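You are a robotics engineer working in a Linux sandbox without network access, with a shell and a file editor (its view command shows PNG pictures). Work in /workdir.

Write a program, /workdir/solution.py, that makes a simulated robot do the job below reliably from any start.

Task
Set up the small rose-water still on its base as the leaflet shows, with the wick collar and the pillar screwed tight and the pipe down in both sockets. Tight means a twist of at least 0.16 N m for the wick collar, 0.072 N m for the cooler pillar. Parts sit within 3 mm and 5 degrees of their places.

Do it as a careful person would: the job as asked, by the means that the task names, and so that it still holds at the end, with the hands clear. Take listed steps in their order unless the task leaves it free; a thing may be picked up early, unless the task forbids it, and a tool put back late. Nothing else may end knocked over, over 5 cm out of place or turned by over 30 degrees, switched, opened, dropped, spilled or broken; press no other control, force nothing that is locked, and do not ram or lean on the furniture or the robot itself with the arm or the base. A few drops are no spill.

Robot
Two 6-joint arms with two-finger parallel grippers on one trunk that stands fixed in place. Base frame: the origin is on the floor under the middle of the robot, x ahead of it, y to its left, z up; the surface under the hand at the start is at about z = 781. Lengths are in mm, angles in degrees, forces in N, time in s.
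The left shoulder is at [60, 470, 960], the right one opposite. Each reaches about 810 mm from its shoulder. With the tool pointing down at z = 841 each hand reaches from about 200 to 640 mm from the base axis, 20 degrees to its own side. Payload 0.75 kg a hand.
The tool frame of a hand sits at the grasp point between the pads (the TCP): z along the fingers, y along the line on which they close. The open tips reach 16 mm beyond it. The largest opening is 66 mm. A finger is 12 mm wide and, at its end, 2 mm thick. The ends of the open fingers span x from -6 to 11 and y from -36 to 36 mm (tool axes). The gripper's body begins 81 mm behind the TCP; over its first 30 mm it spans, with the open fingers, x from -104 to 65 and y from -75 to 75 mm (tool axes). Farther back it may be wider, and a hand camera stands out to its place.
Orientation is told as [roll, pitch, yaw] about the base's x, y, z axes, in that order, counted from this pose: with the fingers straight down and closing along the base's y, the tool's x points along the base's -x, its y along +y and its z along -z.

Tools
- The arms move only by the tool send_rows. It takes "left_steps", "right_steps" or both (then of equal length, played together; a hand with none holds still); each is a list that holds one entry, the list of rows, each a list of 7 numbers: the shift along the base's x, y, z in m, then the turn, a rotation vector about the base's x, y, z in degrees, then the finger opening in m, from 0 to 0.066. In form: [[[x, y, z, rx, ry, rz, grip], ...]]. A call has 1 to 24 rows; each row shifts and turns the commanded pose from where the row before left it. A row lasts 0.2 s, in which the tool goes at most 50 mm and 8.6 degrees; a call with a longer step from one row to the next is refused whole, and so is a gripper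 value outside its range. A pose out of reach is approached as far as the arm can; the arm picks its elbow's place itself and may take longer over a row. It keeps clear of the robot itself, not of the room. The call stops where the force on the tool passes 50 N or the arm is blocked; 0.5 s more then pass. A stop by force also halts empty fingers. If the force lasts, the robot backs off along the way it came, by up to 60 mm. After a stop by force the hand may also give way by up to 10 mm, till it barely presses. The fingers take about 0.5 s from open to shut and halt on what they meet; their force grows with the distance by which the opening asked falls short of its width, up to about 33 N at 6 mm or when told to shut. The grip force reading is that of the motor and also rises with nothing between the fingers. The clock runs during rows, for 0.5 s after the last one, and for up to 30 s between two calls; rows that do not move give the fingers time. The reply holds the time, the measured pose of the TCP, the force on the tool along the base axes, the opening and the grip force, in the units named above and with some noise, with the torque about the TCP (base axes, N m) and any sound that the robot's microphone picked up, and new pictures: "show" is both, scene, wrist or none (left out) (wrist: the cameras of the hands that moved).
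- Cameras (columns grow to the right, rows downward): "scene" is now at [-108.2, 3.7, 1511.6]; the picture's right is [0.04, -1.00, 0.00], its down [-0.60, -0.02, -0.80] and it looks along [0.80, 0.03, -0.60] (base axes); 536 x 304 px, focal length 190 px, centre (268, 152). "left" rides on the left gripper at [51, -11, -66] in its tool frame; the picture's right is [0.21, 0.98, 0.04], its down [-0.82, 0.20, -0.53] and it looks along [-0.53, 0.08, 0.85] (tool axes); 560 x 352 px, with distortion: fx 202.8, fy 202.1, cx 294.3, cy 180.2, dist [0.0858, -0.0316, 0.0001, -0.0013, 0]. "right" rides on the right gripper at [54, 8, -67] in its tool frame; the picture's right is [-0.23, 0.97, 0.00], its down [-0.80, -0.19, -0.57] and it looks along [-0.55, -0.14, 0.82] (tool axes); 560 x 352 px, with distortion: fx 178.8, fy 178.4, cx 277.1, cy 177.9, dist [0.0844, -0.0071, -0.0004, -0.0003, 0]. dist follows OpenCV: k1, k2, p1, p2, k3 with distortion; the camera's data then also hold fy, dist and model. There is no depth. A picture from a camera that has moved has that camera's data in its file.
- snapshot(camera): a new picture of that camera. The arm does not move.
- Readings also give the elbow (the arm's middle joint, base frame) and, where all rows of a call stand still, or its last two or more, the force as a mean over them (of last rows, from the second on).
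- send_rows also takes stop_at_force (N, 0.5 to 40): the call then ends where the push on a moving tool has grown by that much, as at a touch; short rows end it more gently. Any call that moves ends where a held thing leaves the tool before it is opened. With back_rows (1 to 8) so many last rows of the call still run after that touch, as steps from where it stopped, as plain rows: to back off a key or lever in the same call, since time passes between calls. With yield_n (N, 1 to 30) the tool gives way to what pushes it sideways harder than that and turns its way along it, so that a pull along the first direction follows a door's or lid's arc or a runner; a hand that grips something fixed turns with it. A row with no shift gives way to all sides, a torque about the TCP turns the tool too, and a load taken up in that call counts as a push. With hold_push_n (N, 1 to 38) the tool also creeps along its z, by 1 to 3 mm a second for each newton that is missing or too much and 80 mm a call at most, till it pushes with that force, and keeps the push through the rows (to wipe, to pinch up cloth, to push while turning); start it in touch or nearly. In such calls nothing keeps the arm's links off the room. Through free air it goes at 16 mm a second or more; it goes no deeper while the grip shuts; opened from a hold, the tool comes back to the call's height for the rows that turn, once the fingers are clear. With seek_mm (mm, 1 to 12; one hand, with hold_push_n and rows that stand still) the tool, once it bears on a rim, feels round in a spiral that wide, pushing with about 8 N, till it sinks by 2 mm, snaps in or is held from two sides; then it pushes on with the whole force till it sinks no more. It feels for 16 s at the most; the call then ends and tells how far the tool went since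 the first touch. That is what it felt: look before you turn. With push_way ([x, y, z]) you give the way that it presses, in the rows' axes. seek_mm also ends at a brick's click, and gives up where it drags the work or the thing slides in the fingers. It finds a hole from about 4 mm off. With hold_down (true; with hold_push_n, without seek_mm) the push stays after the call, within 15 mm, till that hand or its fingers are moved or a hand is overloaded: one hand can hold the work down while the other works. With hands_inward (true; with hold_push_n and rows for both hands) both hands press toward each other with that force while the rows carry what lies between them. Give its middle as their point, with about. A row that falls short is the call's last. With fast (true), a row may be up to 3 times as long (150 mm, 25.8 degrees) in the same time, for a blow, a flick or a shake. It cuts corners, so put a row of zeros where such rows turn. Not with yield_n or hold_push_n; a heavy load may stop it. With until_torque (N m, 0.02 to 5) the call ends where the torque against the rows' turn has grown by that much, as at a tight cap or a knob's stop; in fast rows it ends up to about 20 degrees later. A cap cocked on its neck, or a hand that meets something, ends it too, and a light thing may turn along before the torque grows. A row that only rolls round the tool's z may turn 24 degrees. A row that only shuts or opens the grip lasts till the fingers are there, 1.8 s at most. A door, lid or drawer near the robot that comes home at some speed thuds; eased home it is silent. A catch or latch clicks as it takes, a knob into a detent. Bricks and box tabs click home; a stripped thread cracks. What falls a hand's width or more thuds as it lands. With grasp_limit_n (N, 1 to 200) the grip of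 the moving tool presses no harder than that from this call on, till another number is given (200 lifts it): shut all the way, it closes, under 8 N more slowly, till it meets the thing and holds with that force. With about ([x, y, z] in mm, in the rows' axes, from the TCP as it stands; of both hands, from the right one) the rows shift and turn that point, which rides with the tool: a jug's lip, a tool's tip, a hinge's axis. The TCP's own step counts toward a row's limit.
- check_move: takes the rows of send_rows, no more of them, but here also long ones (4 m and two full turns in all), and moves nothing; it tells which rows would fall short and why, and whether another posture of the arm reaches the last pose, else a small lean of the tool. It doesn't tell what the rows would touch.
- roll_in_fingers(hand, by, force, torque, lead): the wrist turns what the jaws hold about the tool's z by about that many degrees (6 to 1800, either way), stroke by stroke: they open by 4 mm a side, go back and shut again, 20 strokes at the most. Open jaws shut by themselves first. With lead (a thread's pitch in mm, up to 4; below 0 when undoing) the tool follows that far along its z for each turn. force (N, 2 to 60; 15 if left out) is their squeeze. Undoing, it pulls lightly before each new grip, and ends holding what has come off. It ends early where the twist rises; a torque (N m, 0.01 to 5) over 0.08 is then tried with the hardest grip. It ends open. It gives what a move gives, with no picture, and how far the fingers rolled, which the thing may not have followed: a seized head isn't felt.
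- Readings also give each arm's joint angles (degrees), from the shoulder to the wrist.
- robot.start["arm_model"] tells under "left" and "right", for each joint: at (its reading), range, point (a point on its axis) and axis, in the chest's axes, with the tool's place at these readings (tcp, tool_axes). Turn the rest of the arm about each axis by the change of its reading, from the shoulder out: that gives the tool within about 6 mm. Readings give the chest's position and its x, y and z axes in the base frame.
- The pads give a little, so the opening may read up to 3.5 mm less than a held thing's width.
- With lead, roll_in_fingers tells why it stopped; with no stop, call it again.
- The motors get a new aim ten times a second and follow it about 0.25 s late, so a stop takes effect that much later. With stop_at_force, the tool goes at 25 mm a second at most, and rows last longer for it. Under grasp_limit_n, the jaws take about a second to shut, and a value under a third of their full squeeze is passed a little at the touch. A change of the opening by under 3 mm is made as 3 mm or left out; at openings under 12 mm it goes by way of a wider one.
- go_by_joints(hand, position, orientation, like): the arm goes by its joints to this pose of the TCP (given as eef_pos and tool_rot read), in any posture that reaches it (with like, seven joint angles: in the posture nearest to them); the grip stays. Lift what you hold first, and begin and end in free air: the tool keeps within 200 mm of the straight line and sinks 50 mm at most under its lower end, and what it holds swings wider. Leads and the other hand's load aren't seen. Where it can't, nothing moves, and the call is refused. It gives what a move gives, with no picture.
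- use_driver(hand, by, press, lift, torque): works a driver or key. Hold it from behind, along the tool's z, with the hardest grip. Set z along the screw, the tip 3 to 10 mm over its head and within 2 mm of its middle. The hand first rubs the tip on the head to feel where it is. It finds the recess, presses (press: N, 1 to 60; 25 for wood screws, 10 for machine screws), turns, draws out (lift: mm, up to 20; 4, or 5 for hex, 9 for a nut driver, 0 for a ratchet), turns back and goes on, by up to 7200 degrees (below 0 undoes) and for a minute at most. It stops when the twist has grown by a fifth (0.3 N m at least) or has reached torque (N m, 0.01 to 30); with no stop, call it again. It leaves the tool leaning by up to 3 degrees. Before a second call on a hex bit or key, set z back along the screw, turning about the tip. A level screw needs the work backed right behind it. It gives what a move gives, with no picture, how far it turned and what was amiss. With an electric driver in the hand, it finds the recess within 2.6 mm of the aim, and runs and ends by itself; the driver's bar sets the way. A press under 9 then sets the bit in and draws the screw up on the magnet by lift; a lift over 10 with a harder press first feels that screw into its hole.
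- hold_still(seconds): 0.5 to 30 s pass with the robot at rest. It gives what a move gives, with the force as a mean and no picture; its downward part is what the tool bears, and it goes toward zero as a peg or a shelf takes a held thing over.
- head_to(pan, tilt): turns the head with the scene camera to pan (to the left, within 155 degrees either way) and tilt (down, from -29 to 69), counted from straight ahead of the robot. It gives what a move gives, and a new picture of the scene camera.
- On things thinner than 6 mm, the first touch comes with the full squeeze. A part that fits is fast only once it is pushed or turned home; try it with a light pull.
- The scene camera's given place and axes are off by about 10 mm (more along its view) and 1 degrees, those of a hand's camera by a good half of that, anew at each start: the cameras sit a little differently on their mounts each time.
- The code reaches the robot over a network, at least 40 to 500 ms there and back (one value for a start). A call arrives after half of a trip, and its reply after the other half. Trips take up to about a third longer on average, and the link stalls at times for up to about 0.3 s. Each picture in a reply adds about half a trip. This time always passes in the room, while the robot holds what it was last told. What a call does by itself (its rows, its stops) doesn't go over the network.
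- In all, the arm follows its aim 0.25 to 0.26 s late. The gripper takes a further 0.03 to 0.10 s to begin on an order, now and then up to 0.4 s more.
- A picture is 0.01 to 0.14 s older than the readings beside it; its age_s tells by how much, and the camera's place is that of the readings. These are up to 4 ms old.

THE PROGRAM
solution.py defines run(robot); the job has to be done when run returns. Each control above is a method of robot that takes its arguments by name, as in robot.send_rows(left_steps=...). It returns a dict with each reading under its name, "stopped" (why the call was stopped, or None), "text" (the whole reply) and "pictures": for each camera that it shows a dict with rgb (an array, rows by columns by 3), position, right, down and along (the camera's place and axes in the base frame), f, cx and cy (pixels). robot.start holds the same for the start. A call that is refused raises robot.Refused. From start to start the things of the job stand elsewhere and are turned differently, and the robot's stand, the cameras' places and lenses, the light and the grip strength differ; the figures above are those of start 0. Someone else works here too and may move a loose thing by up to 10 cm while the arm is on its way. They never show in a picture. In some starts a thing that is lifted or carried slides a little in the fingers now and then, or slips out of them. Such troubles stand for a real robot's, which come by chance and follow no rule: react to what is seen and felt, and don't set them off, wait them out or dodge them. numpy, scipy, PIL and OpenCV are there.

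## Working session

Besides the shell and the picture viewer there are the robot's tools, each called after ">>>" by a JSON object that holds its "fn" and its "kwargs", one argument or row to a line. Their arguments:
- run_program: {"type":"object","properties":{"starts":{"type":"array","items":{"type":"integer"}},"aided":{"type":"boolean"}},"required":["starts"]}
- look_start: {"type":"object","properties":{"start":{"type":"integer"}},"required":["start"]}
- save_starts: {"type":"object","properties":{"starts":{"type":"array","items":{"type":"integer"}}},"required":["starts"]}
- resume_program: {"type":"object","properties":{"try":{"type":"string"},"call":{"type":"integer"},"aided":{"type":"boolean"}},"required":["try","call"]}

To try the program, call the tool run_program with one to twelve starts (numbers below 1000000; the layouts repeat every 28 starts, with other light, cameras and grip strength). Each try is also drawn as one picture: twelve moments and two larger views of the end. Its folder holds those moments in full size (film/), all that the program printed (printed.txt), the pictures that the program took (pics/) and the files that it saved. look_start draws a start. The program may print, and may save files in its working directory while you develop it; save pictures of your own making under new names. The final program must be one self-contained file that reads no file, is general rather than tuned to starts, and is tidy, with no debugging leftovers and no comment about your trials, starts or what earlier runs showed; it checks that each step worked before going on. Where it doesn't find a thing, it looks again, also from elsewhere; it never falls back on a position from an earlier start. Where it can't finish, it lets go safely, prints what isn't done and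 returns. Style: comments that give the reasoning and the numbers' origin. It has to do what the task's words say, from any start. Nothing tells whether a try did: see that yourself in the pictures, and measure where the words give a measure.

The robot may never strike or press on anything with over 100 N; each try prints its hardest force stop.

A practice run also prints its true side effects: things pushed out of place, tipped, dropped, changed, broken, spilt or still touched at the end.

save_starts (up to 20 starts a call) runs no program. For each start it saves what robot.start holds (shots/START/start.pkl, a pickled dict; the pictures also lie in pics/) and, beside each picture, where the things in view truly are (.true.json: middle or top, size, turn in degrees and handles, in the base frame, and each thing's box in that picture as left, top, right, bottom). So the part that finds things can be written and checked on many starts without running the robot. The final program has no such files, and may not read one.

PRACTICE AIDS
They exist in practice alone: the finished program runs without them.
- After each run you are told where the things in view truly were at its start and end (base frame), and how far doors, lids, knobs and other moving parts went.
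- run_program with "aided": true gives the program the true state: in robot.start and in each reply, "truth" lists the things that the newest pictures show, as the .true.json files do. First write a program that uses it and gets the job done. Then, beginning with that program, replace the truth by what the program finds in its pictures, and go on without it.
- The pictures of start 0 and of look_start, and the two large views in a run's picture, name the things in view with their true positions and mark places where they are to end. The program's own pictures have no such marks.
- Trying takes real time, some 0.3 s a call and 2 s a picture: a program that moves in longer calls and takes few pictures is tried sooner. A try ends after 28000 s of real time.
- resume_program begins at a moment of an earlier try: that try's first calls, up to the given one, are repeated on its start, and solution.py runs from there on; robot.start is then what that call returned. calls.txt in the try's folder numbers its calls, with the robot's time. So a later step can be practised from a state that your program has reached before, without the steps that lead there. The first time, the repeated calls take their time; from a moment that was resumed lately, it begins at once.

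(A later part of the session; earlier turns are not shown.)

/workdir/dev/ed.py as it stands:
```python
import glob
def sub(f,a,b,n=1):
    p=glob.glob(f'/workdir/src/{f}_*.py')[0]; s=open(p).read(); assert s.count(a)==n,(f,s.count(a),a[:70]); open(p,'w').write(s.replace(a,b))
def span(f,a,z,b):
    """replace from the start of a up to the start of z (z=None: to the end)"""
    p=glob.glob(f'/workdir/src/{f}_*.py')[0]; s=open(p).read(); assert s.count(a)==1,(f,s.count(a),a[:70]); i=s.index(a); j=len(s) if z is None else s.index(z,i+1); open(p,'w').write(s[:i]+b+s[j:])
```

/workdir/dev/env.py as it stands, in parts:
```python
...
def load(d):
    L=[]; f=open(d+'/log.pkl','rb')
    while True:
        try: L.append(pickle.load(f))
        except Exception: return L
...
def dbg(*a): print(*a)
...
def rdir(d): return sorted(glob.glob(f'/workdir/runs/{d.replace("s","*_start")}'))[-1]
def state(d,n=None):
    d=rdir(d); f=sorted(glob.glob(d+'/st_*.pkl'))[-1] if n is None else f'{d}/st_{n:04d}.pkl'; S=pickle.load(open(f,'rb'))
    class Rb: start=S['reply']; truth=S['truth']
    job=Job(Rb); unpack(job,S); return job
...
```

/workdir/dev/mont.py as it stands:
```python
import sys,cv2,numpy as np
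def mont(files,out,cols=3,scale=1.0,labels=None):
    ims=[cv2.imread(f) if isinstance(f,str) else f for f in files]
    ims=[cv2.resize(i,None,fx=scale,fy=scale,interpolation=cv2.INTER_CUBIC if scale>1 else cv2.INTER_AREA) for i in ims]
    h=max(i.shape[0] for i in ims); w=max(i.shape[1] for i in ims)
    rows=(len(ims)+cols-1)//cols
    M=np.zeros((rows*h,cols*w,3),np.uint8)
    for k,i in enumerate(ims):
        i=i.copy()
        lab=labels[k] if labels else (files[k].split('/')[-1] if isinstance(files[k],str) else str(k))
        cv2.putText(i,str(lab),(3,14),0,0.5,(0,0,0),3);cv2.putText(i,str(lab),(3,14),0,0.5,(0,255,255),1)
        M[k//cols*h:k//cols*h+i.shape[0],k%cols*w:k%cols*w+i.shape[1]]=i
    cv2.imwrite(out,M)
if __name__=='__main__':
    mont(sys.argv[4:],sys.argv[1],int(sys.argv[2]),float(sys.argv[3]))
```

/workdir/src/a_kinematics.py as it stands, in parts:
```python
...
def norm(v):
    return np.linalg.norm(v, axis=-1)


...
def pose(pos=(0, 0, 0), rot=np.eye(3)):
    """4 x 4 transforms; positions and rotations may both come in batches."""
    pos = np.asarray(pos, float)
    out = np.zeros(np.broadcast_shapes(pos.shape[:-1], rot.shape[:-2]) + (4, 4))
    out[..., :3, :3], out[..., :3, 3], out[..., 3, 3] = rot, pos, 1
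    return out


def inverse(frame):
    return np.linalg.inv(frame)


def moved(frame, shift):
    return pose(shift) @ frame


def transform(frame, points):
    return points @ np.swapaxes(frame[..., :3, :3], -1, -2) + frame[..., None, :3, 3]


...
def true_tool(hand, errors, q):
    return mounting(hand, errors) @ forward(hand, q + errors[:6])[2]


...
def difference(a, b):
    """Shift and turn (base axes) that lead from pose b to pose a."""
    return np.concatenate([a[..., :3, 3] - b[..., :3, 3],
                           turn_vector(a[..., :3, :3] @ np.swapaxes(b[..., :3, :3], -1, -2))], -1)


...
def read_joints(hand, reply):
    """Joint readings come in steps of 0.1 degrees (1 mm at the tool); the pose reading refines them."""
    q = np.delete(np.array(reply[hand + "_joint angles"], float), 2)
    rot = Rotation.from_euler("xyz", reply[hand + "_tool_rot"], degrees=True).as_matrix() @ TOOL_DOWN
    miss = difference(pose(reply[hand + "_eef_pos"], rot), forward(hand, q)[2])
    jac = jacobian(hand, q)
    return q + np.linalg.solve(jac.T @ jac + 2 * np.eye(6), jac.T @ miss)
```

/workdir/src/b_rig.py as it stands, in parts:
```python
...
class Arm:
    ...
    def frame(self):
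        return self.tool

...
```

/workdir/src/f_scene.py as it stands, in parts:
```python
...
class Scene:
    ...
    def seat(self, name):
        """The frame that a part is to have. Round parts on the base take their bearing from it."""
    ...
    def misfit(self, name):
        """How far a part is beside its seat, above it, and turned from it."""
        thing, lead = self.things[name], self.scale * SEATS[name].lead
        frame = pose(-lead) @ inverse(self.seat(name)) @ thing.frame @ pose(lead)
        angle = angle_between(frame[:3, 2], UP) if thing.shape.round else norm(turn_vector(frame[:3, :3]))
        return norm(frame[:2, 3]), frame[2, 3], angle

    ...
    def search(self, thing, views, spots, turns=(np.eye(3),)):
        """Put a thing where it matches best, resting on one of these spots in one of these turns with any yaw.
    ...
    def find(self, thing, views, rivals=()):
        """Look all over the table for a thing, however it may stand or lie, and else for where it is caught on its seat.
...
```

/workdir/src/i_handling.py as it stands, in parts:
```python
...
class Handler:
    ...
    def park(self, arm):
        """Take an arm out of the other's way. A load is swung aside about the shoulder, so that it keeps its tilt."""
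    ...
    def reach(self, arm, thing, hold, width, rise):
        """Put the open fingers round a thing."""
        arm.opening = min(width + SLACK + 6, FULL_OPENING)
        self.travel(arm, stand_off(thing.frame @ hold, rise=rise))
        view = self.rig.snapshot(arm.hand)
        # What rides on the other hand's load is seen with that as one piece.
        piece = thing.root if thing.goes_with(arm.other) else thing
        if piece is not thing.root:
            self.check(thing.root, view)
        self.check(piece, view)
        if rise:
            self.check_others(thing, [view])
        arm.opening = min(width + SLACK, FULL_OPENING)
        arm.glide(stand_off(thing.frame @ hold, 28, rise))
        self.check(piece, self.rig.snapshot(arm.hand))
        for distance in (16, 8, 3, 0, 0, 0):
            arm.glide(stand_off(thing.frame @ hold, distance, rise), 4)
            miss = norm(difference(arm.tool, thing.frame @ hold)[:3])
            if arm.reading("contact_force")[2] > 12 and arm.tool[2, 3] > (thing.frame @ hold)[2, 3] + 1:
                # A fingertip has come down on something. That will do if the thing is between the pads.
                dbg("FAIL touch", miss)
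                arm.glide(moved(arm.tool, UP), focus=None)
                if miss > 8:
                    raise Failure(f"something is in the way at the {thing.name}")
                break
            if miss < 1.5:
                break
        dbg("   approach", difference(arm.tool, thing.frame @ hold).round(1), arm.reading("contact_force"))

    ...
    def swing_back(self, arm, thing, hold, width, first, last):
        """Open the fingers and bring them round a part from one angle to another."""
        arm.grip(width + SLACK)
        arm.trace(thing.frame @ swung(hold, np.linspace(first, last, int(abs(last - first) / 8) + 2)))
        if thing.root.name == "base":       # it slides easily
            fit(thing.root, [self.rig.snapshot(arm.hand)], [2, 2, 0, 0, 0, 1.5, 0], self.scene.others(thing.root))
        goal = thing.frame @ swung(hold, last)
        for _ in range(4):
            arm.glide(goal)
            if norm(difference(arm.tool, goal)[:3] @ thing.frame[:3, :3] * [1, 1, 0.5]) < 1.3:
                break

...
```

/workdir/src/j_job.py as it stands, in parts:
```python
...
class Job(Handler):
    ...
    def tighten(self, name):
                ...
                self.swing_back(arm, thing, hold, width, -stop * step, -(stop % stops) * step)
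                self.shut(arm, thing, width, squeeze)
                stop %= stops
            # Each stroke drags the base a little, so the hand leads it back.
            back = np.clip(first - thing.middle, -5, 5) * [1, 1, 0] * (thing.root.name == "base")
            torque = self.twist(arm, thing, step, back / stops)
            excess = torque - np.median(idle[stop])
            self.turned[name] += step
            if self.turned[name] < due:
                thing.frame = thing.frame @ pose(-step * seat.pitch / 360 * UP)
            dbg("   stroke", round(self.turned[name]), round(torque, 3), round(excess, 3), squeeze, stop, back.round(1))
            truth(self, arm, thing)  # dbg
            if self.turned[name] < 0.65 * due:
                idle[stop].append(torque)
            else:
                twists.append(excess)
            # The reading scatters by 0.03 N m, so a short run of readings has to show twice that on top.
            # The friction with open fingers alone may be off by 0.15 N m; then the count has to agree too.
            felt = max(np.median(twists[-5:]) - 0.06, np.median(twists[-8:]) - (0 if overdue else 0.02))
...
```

```bash
cd /workdir && cat dev/tr.py && sed -n '/== tighten collar/,/== seat burner/p' runs/043_start44/dbg.txt | awk '/stroke /{printf "%s", $0; next} {print}' | cut -c1-150 | head -80; cat src/g_room.py | sed -n 1,50p
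```

```text
TN={'base':'still base','burner':'spirit burner','collar':'wick collar','ring':'stove ring','pot':'still pot','basket':'petal basket','head':'onion head','pillar':'cooler pillar','bottle':'receiver bottle','funnel':'drip funnel','drum':'cooler drum','pipe':'swan neck pipe'}
TN2={**TN,'lamp':'spirit burner'}
def tthing(n,T):
    t=T[TN[n]]; s=T['still base']['size'][0]/318; Rz=about(2,t['yaw'])
    if t['tilt']>20: Rz=Rz@about(0,t['tilt'])
    return Thing(n,pose(np.array(t['centre'])-s*Rz@SHAPES[n].middle,Rz),s)
def true_off(n,T):
    p=SEATS[n].parent if n=='collar' else 'base'
    if TN[n] not in T or TN[p] not in T: return n+' ?'
    t,b=T[TN[n]],T[TN[p]]; s=T['still base']['size'][0]/318
    if n=='collar':
        return f"{n} dist-seat {norm(np.subtract(t['centre'],b['centre']))-s*(26.3+12.75-17.5):.1f} yaw {wrap(t['yaw']-b['yaw']):.0f} tilt {t['tilt']:.0f}/{b['tilt']:.0f}"
    at=np.zeros(3); k=n
    while k!='base': at+=SEATS[k].place; k=SEATS[k].parent
    B=tthing('base',T); B.frame=moved(B.frame,2*UP); d=(np.array(t['centre'])-B.at(at+SHAPES[n].middle))@B.frame[:3,:3]
    return f"{n} {d.round(1)} yaw {wrap(t['yaw']-b['yaw']):.0f} tilt {t['tilt']:.0f} base {b['centre'][0]:.0f},{b['centre'][1]:.0f},{b['yaw']:.0f}"
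def pack(job):
    rig,sc=job.rig,job.scene; nm=lambda c: c and (c.name if isinstance(c,Thing) else c.hand)
    S=dict(t=rig.reply['time_s'],p={h:rig.reply[h+'_eef_pos'] for h in HANDS},start=os.getcwd().split('start')[-1],truth=rig.robot.truth,reply={k:v for k,v in rig.reply.items() if k!='pictures'},
      scene={k:v for k,v in sc.__dict__.items() if k not in('things','lost','boards')},things={n:(t.frame,t.scale,nm(t.carrier)) for n,t in sc.things.items()},lost=[t.name for t in sc.lost],boards=[(b.frame,b.half) for b in sc.boards],
      job={k:v for k,v in job.__dict__.items() if k not in('rig','scene','arms','doubted')},rng=RANDOM.bit_generator.state)
    for h,a in rig.arms.items(): S[h]={k:(nm(v) if k=='load' else v) for k,v in a.__dict__.items() if k not in('rig','view')}
    return S
def unpack(job,S):
    rig,sc=job.rig,job.scene; sc.__dict__.update(S['scene']); job.__dict__.update(S['job']); sc.things={n:Thing(n,*v[:2]) for n,v in S['things'].items()}
    sc.lost={sc.things[n] for n in S['lost']}; sc.boards=[Slab(*b) for b in S['boards']]; RANDOM.bit_generator.state=S['rng']
    for h,a in rig.arms.items(): a.__dict__.update(S[h]); a.load=sc.things.get(a.load)
    for n,t in sc.things.items(): t.ride_on({**sc.things,**rig.arms}.get(S['things'][n][2]))
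== tighten collar call 116 t 239.4
  strokes 9.8 left 0.0 19.0 200.0
   check burner 0.64 698 [-0.4 -0.  -0.8  0.9 -1.8  0.7]
   check burner 0.57 723 [ 1.2  0.4 -0.7  0.1 -0.6  0.2]
   approach [ 0.8 -0.6 -0.1 -0.1 -0.   0.1] [-3.8, 4.2, 0.7]
   grip 28.6 29.0 18.9
   stroke 230 0.022 -0.003 22.0 0 [-0.  0. -0.]     TRUE 144 collar dist-seat 5.8 yaw -102 tilt 19/19
   stroke 250 0.036 0.053 22.0 1 [ 0. -0.  0.]     TRUE 145 collar dist-seat 5.5 yaw -122 tilt 19/19
   stroke 270 0.044 0.071 22.0 2 [ 0. -0.  0.]     TRUE 146 collar dist-seat 4.5 yaw -143 tilt 19/19
   stroke 290 -0.0 -0.018 22.0 3 [ 0. -0. -0.]     TRUE 147 collar dist-seat 5.5 yaw -164 tilt 19/19
   stroke 310 0.047 0.045 22.0 4 [ 0. -0. -0.]     TRUE 148 collar dist-seat 4.6 yaw 175 tilt 19/19
   stroke 330 0.048 0.053 22.0 5 [ 0. -0. -0.]     TRUE 149 collar dist-seat 4.6 yaw 154 tilt 19/19
   stroke 350 0.122 0.133 22.0 6 [ 0. -0. -0.]     TRUE 150 collar dist-seat 4.9 yaw 135 tilt 19/19
   stroke 370 0.096 0.085 22.0 7 [ 0. -0.  0.]     TRUE 151 collar dist-seat 4.5 yaw 116 tilt 19/19
   stroke 390 0.099 0.083 22.0 8 [ 0. -0.  0.]     TRUE 152 collar dist-seat 4.5 yaw 96 tilt 19/19
   stroke 410 0.092 0.072 22.0 9 [ 0. -0.  0.]     TRUE 153 collar dist-seat 4.5 yaw 77 tilt 19/19
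   grip 29.2 29.0 19.0
   stroke 430 0.021 -0.002 22.0 0 [ 0. -0.  0.]     TRUE 160 collar dist-seat 3.6 yaw 57 tilt 19/19
   stroke 450 0.058 0.048 22.0 1 [ 0. -0.  0.]     TRUE 161 collar dist-seat 4.5 yaw 37 tilt 19/19
   stroke 470 0.047 0.039 22.0 2 [ 0. -0.  0.]     TRUE 162 collar dist-seat 3.7 yaw 15 tilt 19/19
   stroke 490 0.008 -0.001 22.0 3 [ 0. -0.  0.]     TRUE 163 collar dist-seat 3.6 yaw -6 tilt 19/19
   stroke 510 0.025 0.001 22.0 4 [ 0. -0.  0.]     TRUE 164 collar dist-seat 3.6 yaw -26 tilt 19/19
   stroke 530 -0.006 -0.027 22.0 5 [ 0. -0.  0.]     TRUE 165 collar dist-seat 3.7 yaw -45 tilt 19/19
   stroke 550 0.01 -0.045 22.0 6 [ 0. -0.  0.]     TRUE 166 collar dist-seat 3.6 yaw -64 tilt 19/19
   stroke 570 0.044 -0.01 22.0 7 [ 0. -0.  0.]     TRUE 167 collar dist-seat 3.4 yaw -83 tilt 19/19
   stroke 590 0.057 -0.0 22.0 8 [ 0. -0.  0.]     TRUE 168 collar dist-seat 2.7 yaw -103 tilt 19/19
   stroke 610 0.017 -0.039 22.0 9 [0. 0. 0.]     TRUE 169 collar dist-seat 2.6 yaw -123 tilt 19/19
   grip 28.2 29.0 19.4
   stroke 630 0.053 0.032 22.0 0 [0. 0. 0.]     TRUE 176 collar dist-seat 2.3 yaw -143 tilt 19/19
   stroke 650 0.173 0.137 22.0 1 [0. 0. 0.]     TRUE 177 collar dist-seat 2.6 yaw -163 tilt 19/19
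   stroke 670 0.295 0.251 22.0 2 [ 0. -0.  0.]     TRUE 178 collar dist-seat 2.3 yaw 176 tilt 19/19
   stroke 690 0.306 0.298 22.0 3 [ 0. -0.  0.]     TRUE 179 collar dist-seat 2.6 yaw 156 tilt 19/20
   stroke 710 0.47 0.445 22.0 4 [ 0. -0.  0.]     TRUE 180 collar dist-seat 2.7 yaw 137 tilt 20/20
   stroke 730 0.541 0.547 22.0 5 [ 0. -0.  0.]     TRUE 181 collar dist-seat 2.3 yaw 119 tilt 20/20
   stroke 750 0.493 0.483 22.0 6 [ 0. -0.  0.]     TRUE 182 collar dist-seat 2.3 yaw 100 tilt 20/20
   stroke 770 0.672 0.628 22.0 7 [ 0. -0.  0.]     TRUE 183 collar dist-seat 2.3 yaw 81 tilt 20/20
   stroke 790 0.711 0.653 22.0 8 [ 0. -0.  0.]     TRUE 184 collar dist-seat 2.4 yaw 62 tilt 20/20
   grip 28.2 29.0 19.8
   stroke 810 0.05 0.03 22.0 9 [0. 0. 0.]     TRUE 191 collar dist-seat 2.3 yaw 41 tilt 19/19
   grip 29.2 29.0 19.4
   stroke 830 0.044 0.021 22.0 0 [ 0. -0.  0.]     TRUE 197 collar dist-seat 1.4 yaw 21 tilt 19/19
   stroke 850 0.094 0.047 22.0 1 [ 0. -0.  0.]     TRUE 198 collar dist-seat 2.6 yaw 0 tilt 19/19
   stroke 870 0.028 -0.018 22.0 2 [0. 0. 0.]     TRUE 199 collar dist-seat 1.7 yaw -21 tilt 19/19
   stroke 890 0.039 0.026 22.0 3 [0. 0. 0.]     TRUE 200 collar dist-seat 1.7 yaw -40 tilt 19/19
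   stroke 910 0.054 0.018 22.0 4 [0. 0. 0.]     TRUE 201 collar dist-seat 1.7 yaw -60 tilt 19/19
   stroke 930 0.097 0.076 22.0 5 [0. 0. 0.]     TRUE 202 collar dist-seat 1.8 yaw -78 tilt 20/20
   grip 29.2 29.0 24.9
   stroke 950 0.06 -0.006 26.0 6 [-0.  0.  0.]     TRUE 207 collar dist-seat 1.4 yaw -97 tilt 19/19
   stroke 970 0.096 0.026 26.0 7 [-0.  0.  0.]     TRUE 208 collar dist-seat 1.4 yaw -117 tilt 19/19
   stroke 990 0.09 0.032 26.0 8 [-0.  0.  0.]     TRUE 209 collar dist-seat 1.4 yaw -138 tilt 19/19
   stroke 1010 -0.012 -0.032 26.0 9 [-0.  0.  0.]     TRUE 210 collar dist-seat 1.7 yaw -159 tilt 19/19
   grip 28.2 29.0 24.4
   stroke 1030 0.505 0.482 26.0 0 [-0.  0.  0.]     TRUE 219 collar dist-seat 1.6 yaw -178 tilt 20/20
   grip 28.2 29.0 24.6
   stroke 1050 0.4 0.353 26.0 1 [-0.  0.  0.]     TRUE 226 collar dist-seat 1.4 yaw 163 tilt 20/20
   grip 28.2 29.0 25.3
   stroke 1070 0.523 0.477 26.0 2 [0. 0. 0.]     TRUE 234 collar dist-seat 0.7 yaw 143 tilt 20/20
   check burner 0.63 450 [-0.6 -1.2  0.5  0.6  0.7 -0.2]
   check burner 0.61 347 [-1.4  0.8  0.5 -0.2  0.8 -0.3]
   verify collar 0.55 563 [ 0.5 -0.9  0.9]
     TRUE 240 collar dist-seat 0.4 yaw 143 tilt 20/20
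== seat burner call 240 t 426.0
# ======================================================================================
# Room for the arms
# ======================================================================================

def ball_row(first, last, count):
    return np.linspace(first, last, count)


# The hand as balls (x, y, z, radius) in its tool frame: the fingers' rail, the small camera, the large
# one with its mount, and the wrist motor; then one finger by its edges, with y counted from its pad.
HAND_BALLS = np.vstack([ball_row((x, -62, -90, 20), (x, 62, -90, 20), 6) for x in (-20, 10)]
                       + [ball_row((52, 0, -80, 21), (35, 0, -105, 25), 2),
                          ball_row((-90, 0, -119, 37), (-50, 0, -125, 30), 2),
                          ball_row((0, 0, -125, 42), (0, 0, -200, 45), 3)])
FINGER_BALLS = np.vstack([ball_row((2.5 + 2.5 * side, 1, 15, 1), (2 + 24 * side, y, -56, 5), 11)
                          for side in (-1, 1) for y in (10, 27)])
JOINT_LIMITS = np.array([[-70, -60, 21, -162, 15, -162], [110, 66.5, 165, 162, 120, 162]])    # plans leave room to correct


def within_limits(q):
    return ((q > JOINT_LIMITS[0]) & (q < JOINT_LIMITS[1])).all(-1)


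def tool_balls(gap):
    return np.vstack([HAND_BALLS] + [(FINGER_BALLS + [0, gap / 2, 0, 0]) * [1, side, 1, 1] for side in (-1, 1)])


def arm_balls(arm, q, balls):
    """Centres and radii of the forearm's balls and of these balls that ride on the tool."""
    elbow, wrist, _ = forward(arm.hand, q + arm.errors[:6])
    forearm = np.stack(np.linspace(elbow, wrist, 7), -2)
    return (np.concatenate([forearm, transform(true_tool(arm.hand, arm.errors, q), balls[:, :3])], -2),
            np.r_[np.full(7, 42.0), balls[:, 3]])


def ball_gap(first, second):
    """The least distance between two sets of balls; either may come in batches."""
    a, b = first[0].astype(np.float32), second[0].astype(np.float32)
    gaps = -2 * a @ np.swapaxes(b, -1, -2)
    gaps += (a * a).sum(-1)[..., None] + 1
    gaps += (b * b).sum(-1)[..., None, :]
    return (np.sqrt(gaps, out=gaps) - (first[1][:, None] + second[1]).astype(np.float32)).min((-1, -2))


def load_balls(thing, tool):
    points = transform(inverse(tool), thing.at(thing.shape.skin))
    points = points[np.unique(np.rint(points / 14), axis=0, return_index=True)[1]]
    return np.c_[points, np.full(len(points), 3.0)]
```

```bash
cd /workdir/dev && cat > ch.py <<'EOF'
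from env import *
import re
for d in sorted(glob.glob('/workdir/runs/04[0-3]_*')):
    try: txt=open(d+'/dbg.txt').read()
    except: continue
    m=re.search(r'== tighten collar call (\d+)',txt)
    if not m: continue
    S=pickle.load(open(f'{d}/st_{int(m.group(1)):04d}.pkl','rb'))
    c,b=S['things']['collar'],S['things']['burner']
    h=(inverse(b[0])@c[0])[:3,3]-[0,0,26.3*c[1]]
    seg=txt[m.end():]; seg=seg[:seg.find('== ')]
    st=[(float(l.split()[1]),float(l.split()[3])) for l in seg.split('\n') if l.startswith('   stroke ')]
    ds=[float(x) for x in re.findall(r'dist-seat (\S+)',seg)]
    if not st: continue
    st=np.array(st)
    print(d.split('/')[-1],h.round(1),'true',np.mean(ds[:4]).round(1),'model end',round(h[2]-(min(st[-1,0],1206)-st[0,0]+20)/180,1),'max early',st[:-5,1].max() if len(st)>5 else '')
EOF
python3 ch.py; sed -n '/== seat collar/,/== tighten collar/p' ../runs/043_start44/dbg.txt | cut -c1-150 | tail -22
```

```text
040_start14 [ 0.  -0.   1.9] true 5.2 model end -3.5 max early 0.089
040_start16 [0.  0.  3.5] true 6.1 model end -2.0 max early 0.105
040_start17 [-0.   0.   3.2] true 5.6 model end -2.3 max early 0.106
040_start2 [0.  0.  3.2] true 4.8 model end -2.1 max early 0.219
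040_start20 [-0.   0.   1.9] true 4.2 model end -2.2 max early 0.129
040_start24 [ 0.  -0.   6.6] true 5.2 model end 0.9 max early 0.131
040_start3 [-0.   0.   2.3] true 3.8 model end -2.4 max early 0.162
040_start5 [0.  0.  2.3] true 4.0 model end -2.0 max early 0.088
041_start11 [-0.  -0.   3.4] true 5.2 model end -2.2 max early 0.079
041_start12 [ 0.  -0.   4.9] true 5.6 model end -0.8 max early 0.177
041_start14 [0.  0.  4.1] true 4.8 model end -1.2 max early 0.161
041_start15 [-0.  -0.   2.2] true 3.8 model end -2.6 max early 0.203
041_start16 [0.  0.  3.2] true 4.7 model end -2.1 max early 0.131
041_start17 [0. 0. 4.] true 5.8 model end -1.5 max early 0.115
041_start20 [0.  0.  2.3] true 3.5 model end -1.8 max early 0.134
041_start21 [-0.   0.   4.1] true 6.0 model end -1.5 max early 0.073
041_start5 [0.  0.  2.7] true 4.4 model end -1.9 max early 0.087
041_start6 [ 0.  -0.   2.7] true 3.6 model end -1.6 max early 0.102
042_start1 [-0.   0.   3.3] true 4.9 model end -2.3 max early 0.076
042_start10 [0.  0.  4.6] true 5.4 model end -0.9 max early 0.094
042_start16 [0.  0.  2.9] true 5.3 model end -2.5 max early 0.089
042_start19 [-0.   0.   2.6] true 4.2 model end -1.6 max early 0.096
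042_start2 [ 0.  -0.   4.4] true 4.6 model end -0.8 max early 0.127
042_start22 [0.  0.  4.3] true 5.3 model end -1.3 max early 0.13
042_start23 [0.  0.  3.5] true 5.3 model end -2.1 max early 0.081
042_start25 [0.  0.  3.3] true 4.6 model end -1.8 max early 0.107
042_start8 [0.  0.  2.5] true 5.4 model end -3.1 max early 0.112
043_start28 [-0.   0.   4.6] true 5.0 model end -0.8 max early 0.147
043_start31 [-0.  -0.   2.9] true 4.8 model end -1.6 max early 0.086
043_start32 [0.  0.  2.3] true 4.8 model end -2.9 max early 0.312
043_start35 [0.  0.  3.6] true 5.5 model end -2.0 max early 0.115
043_start37 [ 0.  -0.   3.1] true 4.4 model end -2.2 max early 0.193
043_start41 [0.  0.  3.1] true 3.9 model end -1.3 max early 0.101
043_start44 [0.  0.  3.2] true 5.3 model end -1.5 max early 0.653
043_start52 [0.  0.  4.1] true 5.4 model end -1.5 max early 0.048
043_start55 [0.  0.  2.6] true 4.1 model end -1.8 max early 0.119
   inhand collar 0.6 283 [ 0.2 -0.2  0.3 -0.2 -0.2  0.1]
   check burner 0.63 690 [0.7 0.9 0.1 2.6 0.2 0.2]
   inhand collar 0.6 282 [-0.1 -0.2  0.  -0.  -0.2  0. ]
   check burner 0.58 460 [ 0.3  0.3 -0.4  0.7 -0.6  0.3]
   above 8 [0.9 7.1] 0.2 [1.8, -1.8, 4.4]
   above 5 [1.5 4.6] 0.5 [-3.6, 4.9, 0.4]
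   above 3.5 [0.4 2.7] 0.1 [1.2, -0.3, 3.6]
     TRUE 98 collar dist-seat 12.3 yaw 126 tilt 22/21
   down [1.3 4.2] [0.8, 0.1, 2.7]
   down [1.1 3.3] [0.5, 0.4, 2.3]
   down [1.5 0.5] [-12.7, 11.4, -5.2]
   down [ 0.4 -1.6] [-4.9, 5.7, -0.4]
   down [ 1.1 -1.7] [4.0, -1.4, 5.6]
   down [ 1.  -1.6] [5.8, -2.7, 6.8]
   down [ 1.2 -2. ] [7.4, -3.8, 7.6]
   down [ 1.3 -1.6] [9.4, -3.9, 8.9]
   down [ 1.1 -1.5] [9.9, -4.3, 10.0]
   check burner 0.76 391 [-0.3  1.7  0.3 -0.2  2.1 -0.9]
   check burner 0.4 286 [ 0.5 -1.  -0.2  1.5  0.7 -0.2]
   verify collar 0.38 633 [0.7 3.2 0.9]
     TRUE 116 collar dist-seat 5.9 yaw -83 tilt 19/19
== tighten collar call 116 t 239.4
```

```bash
cd /workdir/dev && cat > ch2.py <<'EOF'
from env import *
import re
for nm in sys.argv[1:]:
    d=rdir(nm); txt=open(d+'/dbg.txt').read()
    m=re.search(r'== tighten collar call (\d+)',txt); seg=txt[m.end():]; e=int(re.search(r'== \w+ \w+ call (\d+)',seg).group(1)); seg=seg[:seg.find('== ')]
    job=state(nm,e); L=load(d); holder=job.burner_holder; scr=holder.other; b=job.scene.things['burner']; loc=b.local
    lines=seg.split('\n'); o=[]
    for i,l in enumerate(lines):
        if l.startswith('   grip'): o.append('\n  |')
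        if l.startswith('   stroke '):
            k=int(lines[i+1].split()[1]); r=L[k][2]
            T={a.hand:true_tool(a.hand,a.errors,read_joints(a.hand,r)) for a in job.arms}
            rel=inverse(T[holder.hand]@loc)@T[scr.hand]
            tips=transform(rel,np.array([[2.5,s*15,16.] for s in(-1,1)]))
            o.append(f"{tips[:,2].min()-25.4*b.scale:.1f}:{float(l.split()[3])*100:.0f}")
    print(nm,' '.join(o))
EOF
python3 ch2.py 043s44 043s32 040s2 040s14
```

```text
043s44 
  | 5.3:-0 5.6:5 5.2:7 5.4:-2 5.1:4 5.0:5 5.2:13 5.2:8 5.3:8 5.1:7 
  | 5.2:-0 5.2:5 5.1:4 5.0:-0 4.8:0 4.9:-3 4.7:-4 4.7:-1 4.7:-0 4.7:-4 
  | 1.6:3 1.2:14 1.1:25 0.8:30 1.1:44 1.0:55 1.2:48 1.0:63 1.1:65 
  | 1.4:3 
  | 1.5:2 1.9:5 1.9:-2 2.0:3 1.9:2 1.7:8 
  | 2.5:-1 2.5:3 2.4:3 2.7:-3 
  | 1.4:48 
  | 1.1:35 
  | 1.1:48
043s32 
  | 3.1:2 3.0:-2 2.7:2 2.9:-1 2.6:0 2.3:-7 2.2:4 1.9:-0 1.5:-1 1.5:-3 1.4:-6 
  | 3.5:2 3.4:-0 3.2:-0 3.5:-6 3.6:-4 3.3:-4 2.9:-1 2.7:2 2.5:-2 2.4:-8 2.2:2 
  | -0.4:5 -0.6:0 -1.0:8 -0.9:10 -1.0:6 -1.2:10 -1.4:25 -1.3:31 
  | 2.6:-3 2.5:-4 2.4:-1 
  | 1.3:2 0.9:-2 0.9:-1 1.1:-2 1.1:2 0.8:-1 0.4:2 -0.1:1 -0.3:2 -0.3:14 
  | -0.1:20 
  | 0.7:58 
  | -0.7:44 
  | -0.5:58
040s2 
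  | 6.0:1 6.3:2 5.9:-3 5.3:5 4.9:11 4.9:-0 4.9:5 5.0:-3 4.8:3 4.9:-3 4.8:-0 
  | 4.2:3 4.2:-4 3.9:4 3.6:-4 3.4:-5 3.1:-4 3.0:8 3.2:-4 3.2:0 3.3:-3 3.5:5 
  | 2.0:-9 2.2:2 1.5:-1 1.2:-3 0.9:22 
  | 3.4:0 
  | 3.8:5 3.8:0 3.7:3 4.0:-0 4.4:2 
  | 2.2:2 2.3:3 2.1:-3 1.7:5 1.8:4 1.7:-4 1.3:-0 1.0:6 
  | 1.9:8 
  | 1.6:1 1.7:13 
  | 1.7:58 
  | 2.5:64 
  | 1.9:74
040s14 
  | 5.0:-10 5.1:2 5.1:-2 4.8:3 4.5:3 4.6:7 4.3:3 4.3:6 4.3:5 4.3:1 4.4:3 
  | 2.3:-6 2.3:-3 2.7:1 2.4:0 2.3:-4 2.0:6 1.9:4 2.2:1 1.8:1 1.9:6 1.8:0 
  | 4.8:8 4.5:2 4.2:6 4.0:1 3.7:5 3.8:0 3.6:-2 3.7:2 3.5:2 3.5:6 3.6:2 
  | 2.8:5 2.3:2 2.5:9 
  | 1.1:2 0.9:-1 0.9:0 0.5:1 0.7:-2 0.6:-1 0.2:6 0.4:2 
  | 1.4:8 
  | 0.2:-0 0.1:2 -0.2:3 -0.3:24 
  | -0.1:34 
  | 0.2:44
```

```bash
cd /workdir/dev
python3 - <<'EOF'
from ed import *
sub('j','''        if rise:
            self.park(arm.other)
        self.reach(arm, thing, hold, width, rise)''','''        if rise:
            self.park(arm.other)
        else:       # The thread would draw low fingertips onto the tank, and their rubbing would pass for tightness.
            hold = moved(hold, 3 * UP)
        self.reach(arm, thing, hold, width, rise)''')
sub('j','''            if self.turned[name] < due:
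                thing.frame = thing.frame @ pose(-step * seat.pitch / 360 * UP)
''','''            thing.frame = thing.frame @ pose(-np.clip(self.scene.misfit(name)[1], 0, step * seat.pitch / 360) * UP)
''')
sub('i','''            if norm(difference(arm.tool, goal)[:3] @ thing.frame[:3, :3] * [1, 1, 0.5]) < 1.3:''','''            if norm(difference(arm.tool, goal)[:3]) < 1.5:''')
EOF
cd ..; python3 dev/summ.py 043 31 32 | cut -c1-400; awk '/== /{p=($5>=560 && $5<=700)} p' runs/043_start31/dbg.txt | grep -v 'found?' | cut -c1-170 | head -60
```

```text
043_start31 end@1391 2209.2 
  [seat collar@47] approach [ 2.9 -1.8 1.6 -0.7 -0.3 0. ] [1.8, -1.8, 3.3]; gone? drum 0.1 552; FAIL collar the drum seems to have moved 155; 2 descents; 
  [tighten collar@181] approach [-0.2 0.6 -3. -0.1 0. 0.1] [-0.4, -1.0, 2.4]; FAIL collar a pose was out of reach 279; strokes 980:0.15 1000:0.31 1020:0.75 sq30 n40; 
  [tighten collar@309] FAIL collar a pose was out of reach 382; strokes 1154:0.67 1173:0.61 1192:0.79 sq26 n9; 
  [tighten collar@448] strokes 1492:0.74 1512:0.23 1532:0.62 sq26 n17; 
  [seat burner@588] approach [ 36.5 -28.2 13.7 3.1 -1. -6.6] [2.7, -34.3, 22.9]; FAIL burner the fingers have missed the burner 604; 
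  [seat burner@633] FAIL burner a move would leave the right arm's reach 643; 
  [recover burner@643] review head 0.38 315 [-0.1 -0.2 0.2 -0.1 0.2 0. ]; 
  [seat burner@672] FAIL burner a move would leave the right arm's reach 685; 
  [recover burner@685] review head 0.23 2945 [ 2.3 2.1 -0.2 0.9 -0.6 -0.1]; 
  [tighten pillar@990] strokes 1220:0.15 1240:0.29 1260:0.41 sq34 n63; 
  [seat drum@1255] 11 descents; 
  [seat pipe@1314] inhand pipe 0.2 183 [-0. 0.1 0.4 -0.1 -0.7 -0.1]; inhand pipe 0.2 183 [-0. 0.1 0.4 -0.1 -0.7 -0.1]; inhand pipe 0.5 213 [ 4.1 -3. 2.2 2. -0.8 -2.4]; inhand pipe 0.33 213 [-0.1 -0.3 0.2 -0.2 -0.3 -0.3]; inhand pipe 0.33 213 [-0.1 -0.3 0.2 -0.2 -0.3 -0.3]; 12 descents;
043_start32 end@1064 1890.9 
  [seat collar@51] check burner 0.4 373 [ 0. 0.5 -0.5 -0.2 -0.5 0.3]; 
  [tighten collar@119] approach [ 0. -0.3 7. -0.7 -0.7 0.2] [-1.7, 3.0, -6.0]; strokes 1100:0.58 1120:0.44 1140:0.58 sq30 n47; 
  [seat pillar@428] FAIL pillar stopped in row 4 (left hand): the arm was blocked (hand on something outside); the commanded pose is now the measured ; 
  [seat pillar@490] FAIL pillar stopped in row 4 (left hand): the arm was blocked (hand on something outside); the commanded pose is now the measured ; 
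  [seat pillar@550] approach [ 2. 0.1 3.7 0.3 -1.1 -0.3] [9.1, 5.9, 11.0]; 
  [tighten pillar@612] strokes 1500:0.14 1520:0.13 1540:0.22 sq22 n77; 
  [seat bottle@779] 3 descents; 
  [seat drum@905] approach [ 3. -0.6 3.7 -0.4 -0.6 0.1] [8.3, -8.9, 6.2]; inhand drum 0.2 925 [ 2.9 2.2 10.8 1.8 -8.6 2.2]; inhand drum 0.42 798 [ -8.9 2.2 31.1 -4.9 -22.8 2.2]; 11 descents; 
  [seat pipe@980] 9 descents;
== seat burner call 588 t 898.5
  meet 17.7 [ 389.   -4. 1012.] 32.0
  meet 12.7 [373. 159. 876.] 32.0
  meet 15.3 [ 362.   46. 1043.] 25.0
  meet 4.8 [481. -24. 891.] 30.0
  meet 16.4 [409.  -5. 923.] 30.0
  meet 15.1 [ 395. -157. 1031.] 34.0
burner 77.7 [('left', 49, 106), ('right', 50, 90), ('left', 29, 10)]
  meet 14.8 [358. -91. 947.] 31.0
   inhand burner 0.69 200 [ 0.5 -0.3  0.2  0.1 -0.5  0.5]
   check burner 0.43 409 [ 0.5  0.3 -1.5 -0.1  0.8  0. ]
   check burner 0.42 417 [0.4 0.2 0.1 0.2 0.2 0.1]
   approach [ 36.5 -28.2  13.7   3.1  -1.   -6.6] [2.7, -34.3, 22.9]
   grip 0.0 49.9 26.1
FAIL burner the fingers have missed the burner 604
== recover burner call 604 t 953.7
   inhand burner 0.72 197 [-0.7 -0.1 -0.1  0.1 -0.4  0.5]
   review base 0.82 6967 [-0.7 -0.3  0.6  0.   0.   0.1]
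   review collar 0.47 196 [ 0.7 -0.7 -0.2  0.1 -0.2 -0. ]
   review ring 0.72 245 [-0.3 -1.9 -0.3 -3.  -0.5  0. ]
   review pot 0.5 351 [-0.1  0.2 -0.7  0.5  0.7  0. ]
   review basket 0.59 308 [-0.5  0.2 -0.8  0.4  0.1  0. ]
   review head 0.5 549 [-0.5 -0.   0.1 -0.3  0.6  0. ]
   review pillar 0.64 1915 [ 0.1 -0.3 -0.1 -0.1 -0.1  0. ]
   review bottle 0.59 2180 [ 0.3  0.  -0.4 -0.2 -0.5 -0. ]
   review funnel 0.67 1805 [-0.4 -0.1 -0.2 -0.3  0.8  0.1]
   review drum 0.64 4275 [-0.1  0.1  0.2  0.2 -0.1  0.1]
   review pipe 0.61 2128 [-0.1  0.1 -0.3  0.1  0.3  0.2]
== seat burner call 633 t 1004.5
  meet 18.1 [383. -72. 978.] 34.0
  meet 14.1 [ 458. -120.  967.] 31.0
  meet 13.1 [371. -30. 938.] 32.0
  meet 4.7 [523.  13. 909.] 34.0
  meet 13.6 [368.  46. 932.] 33.0
  meet 8.8 [455. -85. 978.] 14.0
burner 74.3 [('left', 49, 105), ('right', 50, 90), ('left', 29, 15)]
  meet 13.1 [376.  56. 947.] 29.0
   inhand burner 0.64 197 [-0.1 -0.1  0.1 -0.  -1.2  0. ]
   check burner 0.47 407 [ 0.3 -0.4 -0.3  0.8 -1.4  0.2]
   check burner 0.46 414 [ 0.2 -0.1 -0.2  0.4 -0.2  0.2]
FAIL burner a move would leave the right arm's reach 643
== recover burner call 643 t 1046.0
   inhand burner 0.53 203 [-0.3 -0.3 -0.1 -0.  -1.3  0.1]
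   review base 0.82 9136 [ 0.2  0.2 -0.4  0.   0.   0.1]
   review collar 0.19 62 [-0.2  0.1  0.1  0.   0.   0. ]
   review ring 0.66 146 [ 0.  -0.2 -0.  -0.2  0.  -0. ]
   review pot 0.38 62 [ 0.1  0.1  0.1  0.1  0.  -0. ]
   review basket 0.54 110 [-0.   0.  -0.2  0.1  0.   0. ]
   review head 0.38 315 [-0.1 -0.2  0.2 -0.1  0.2  0. ]
   review pillar 0.62 1632 [ 0.2  0.   0.  -0.  -0.1  0. ]
   review bottle 0.62 2350 [-0.3  0.2 -0.1  0.4  0.4  0. ]
   review funnel 0.63 1335 [ 0.3 -0.1 -0.1  0.  -0.4 -0.3]
   review drum 0.61 5546 [ 0.3  0.5  0.   0.4 -0.1  0.3]
   review pipe 0.62 1915 [-0.2 -0.1  0.5 -0.1 -0.2 -0.1]
== seat burner call 672 t 1096.8
  meet 10.0 [405.  52. 913.] 32.0
  meet 6.4 [404. -66. 927.] 11.0
  meet 15.8 [392.  48. 898.] 30.0
  meet 11.2 [ 434. -133.  941.] 26.0
  meet 15.6 [426.  18. 945.] 32.0
```

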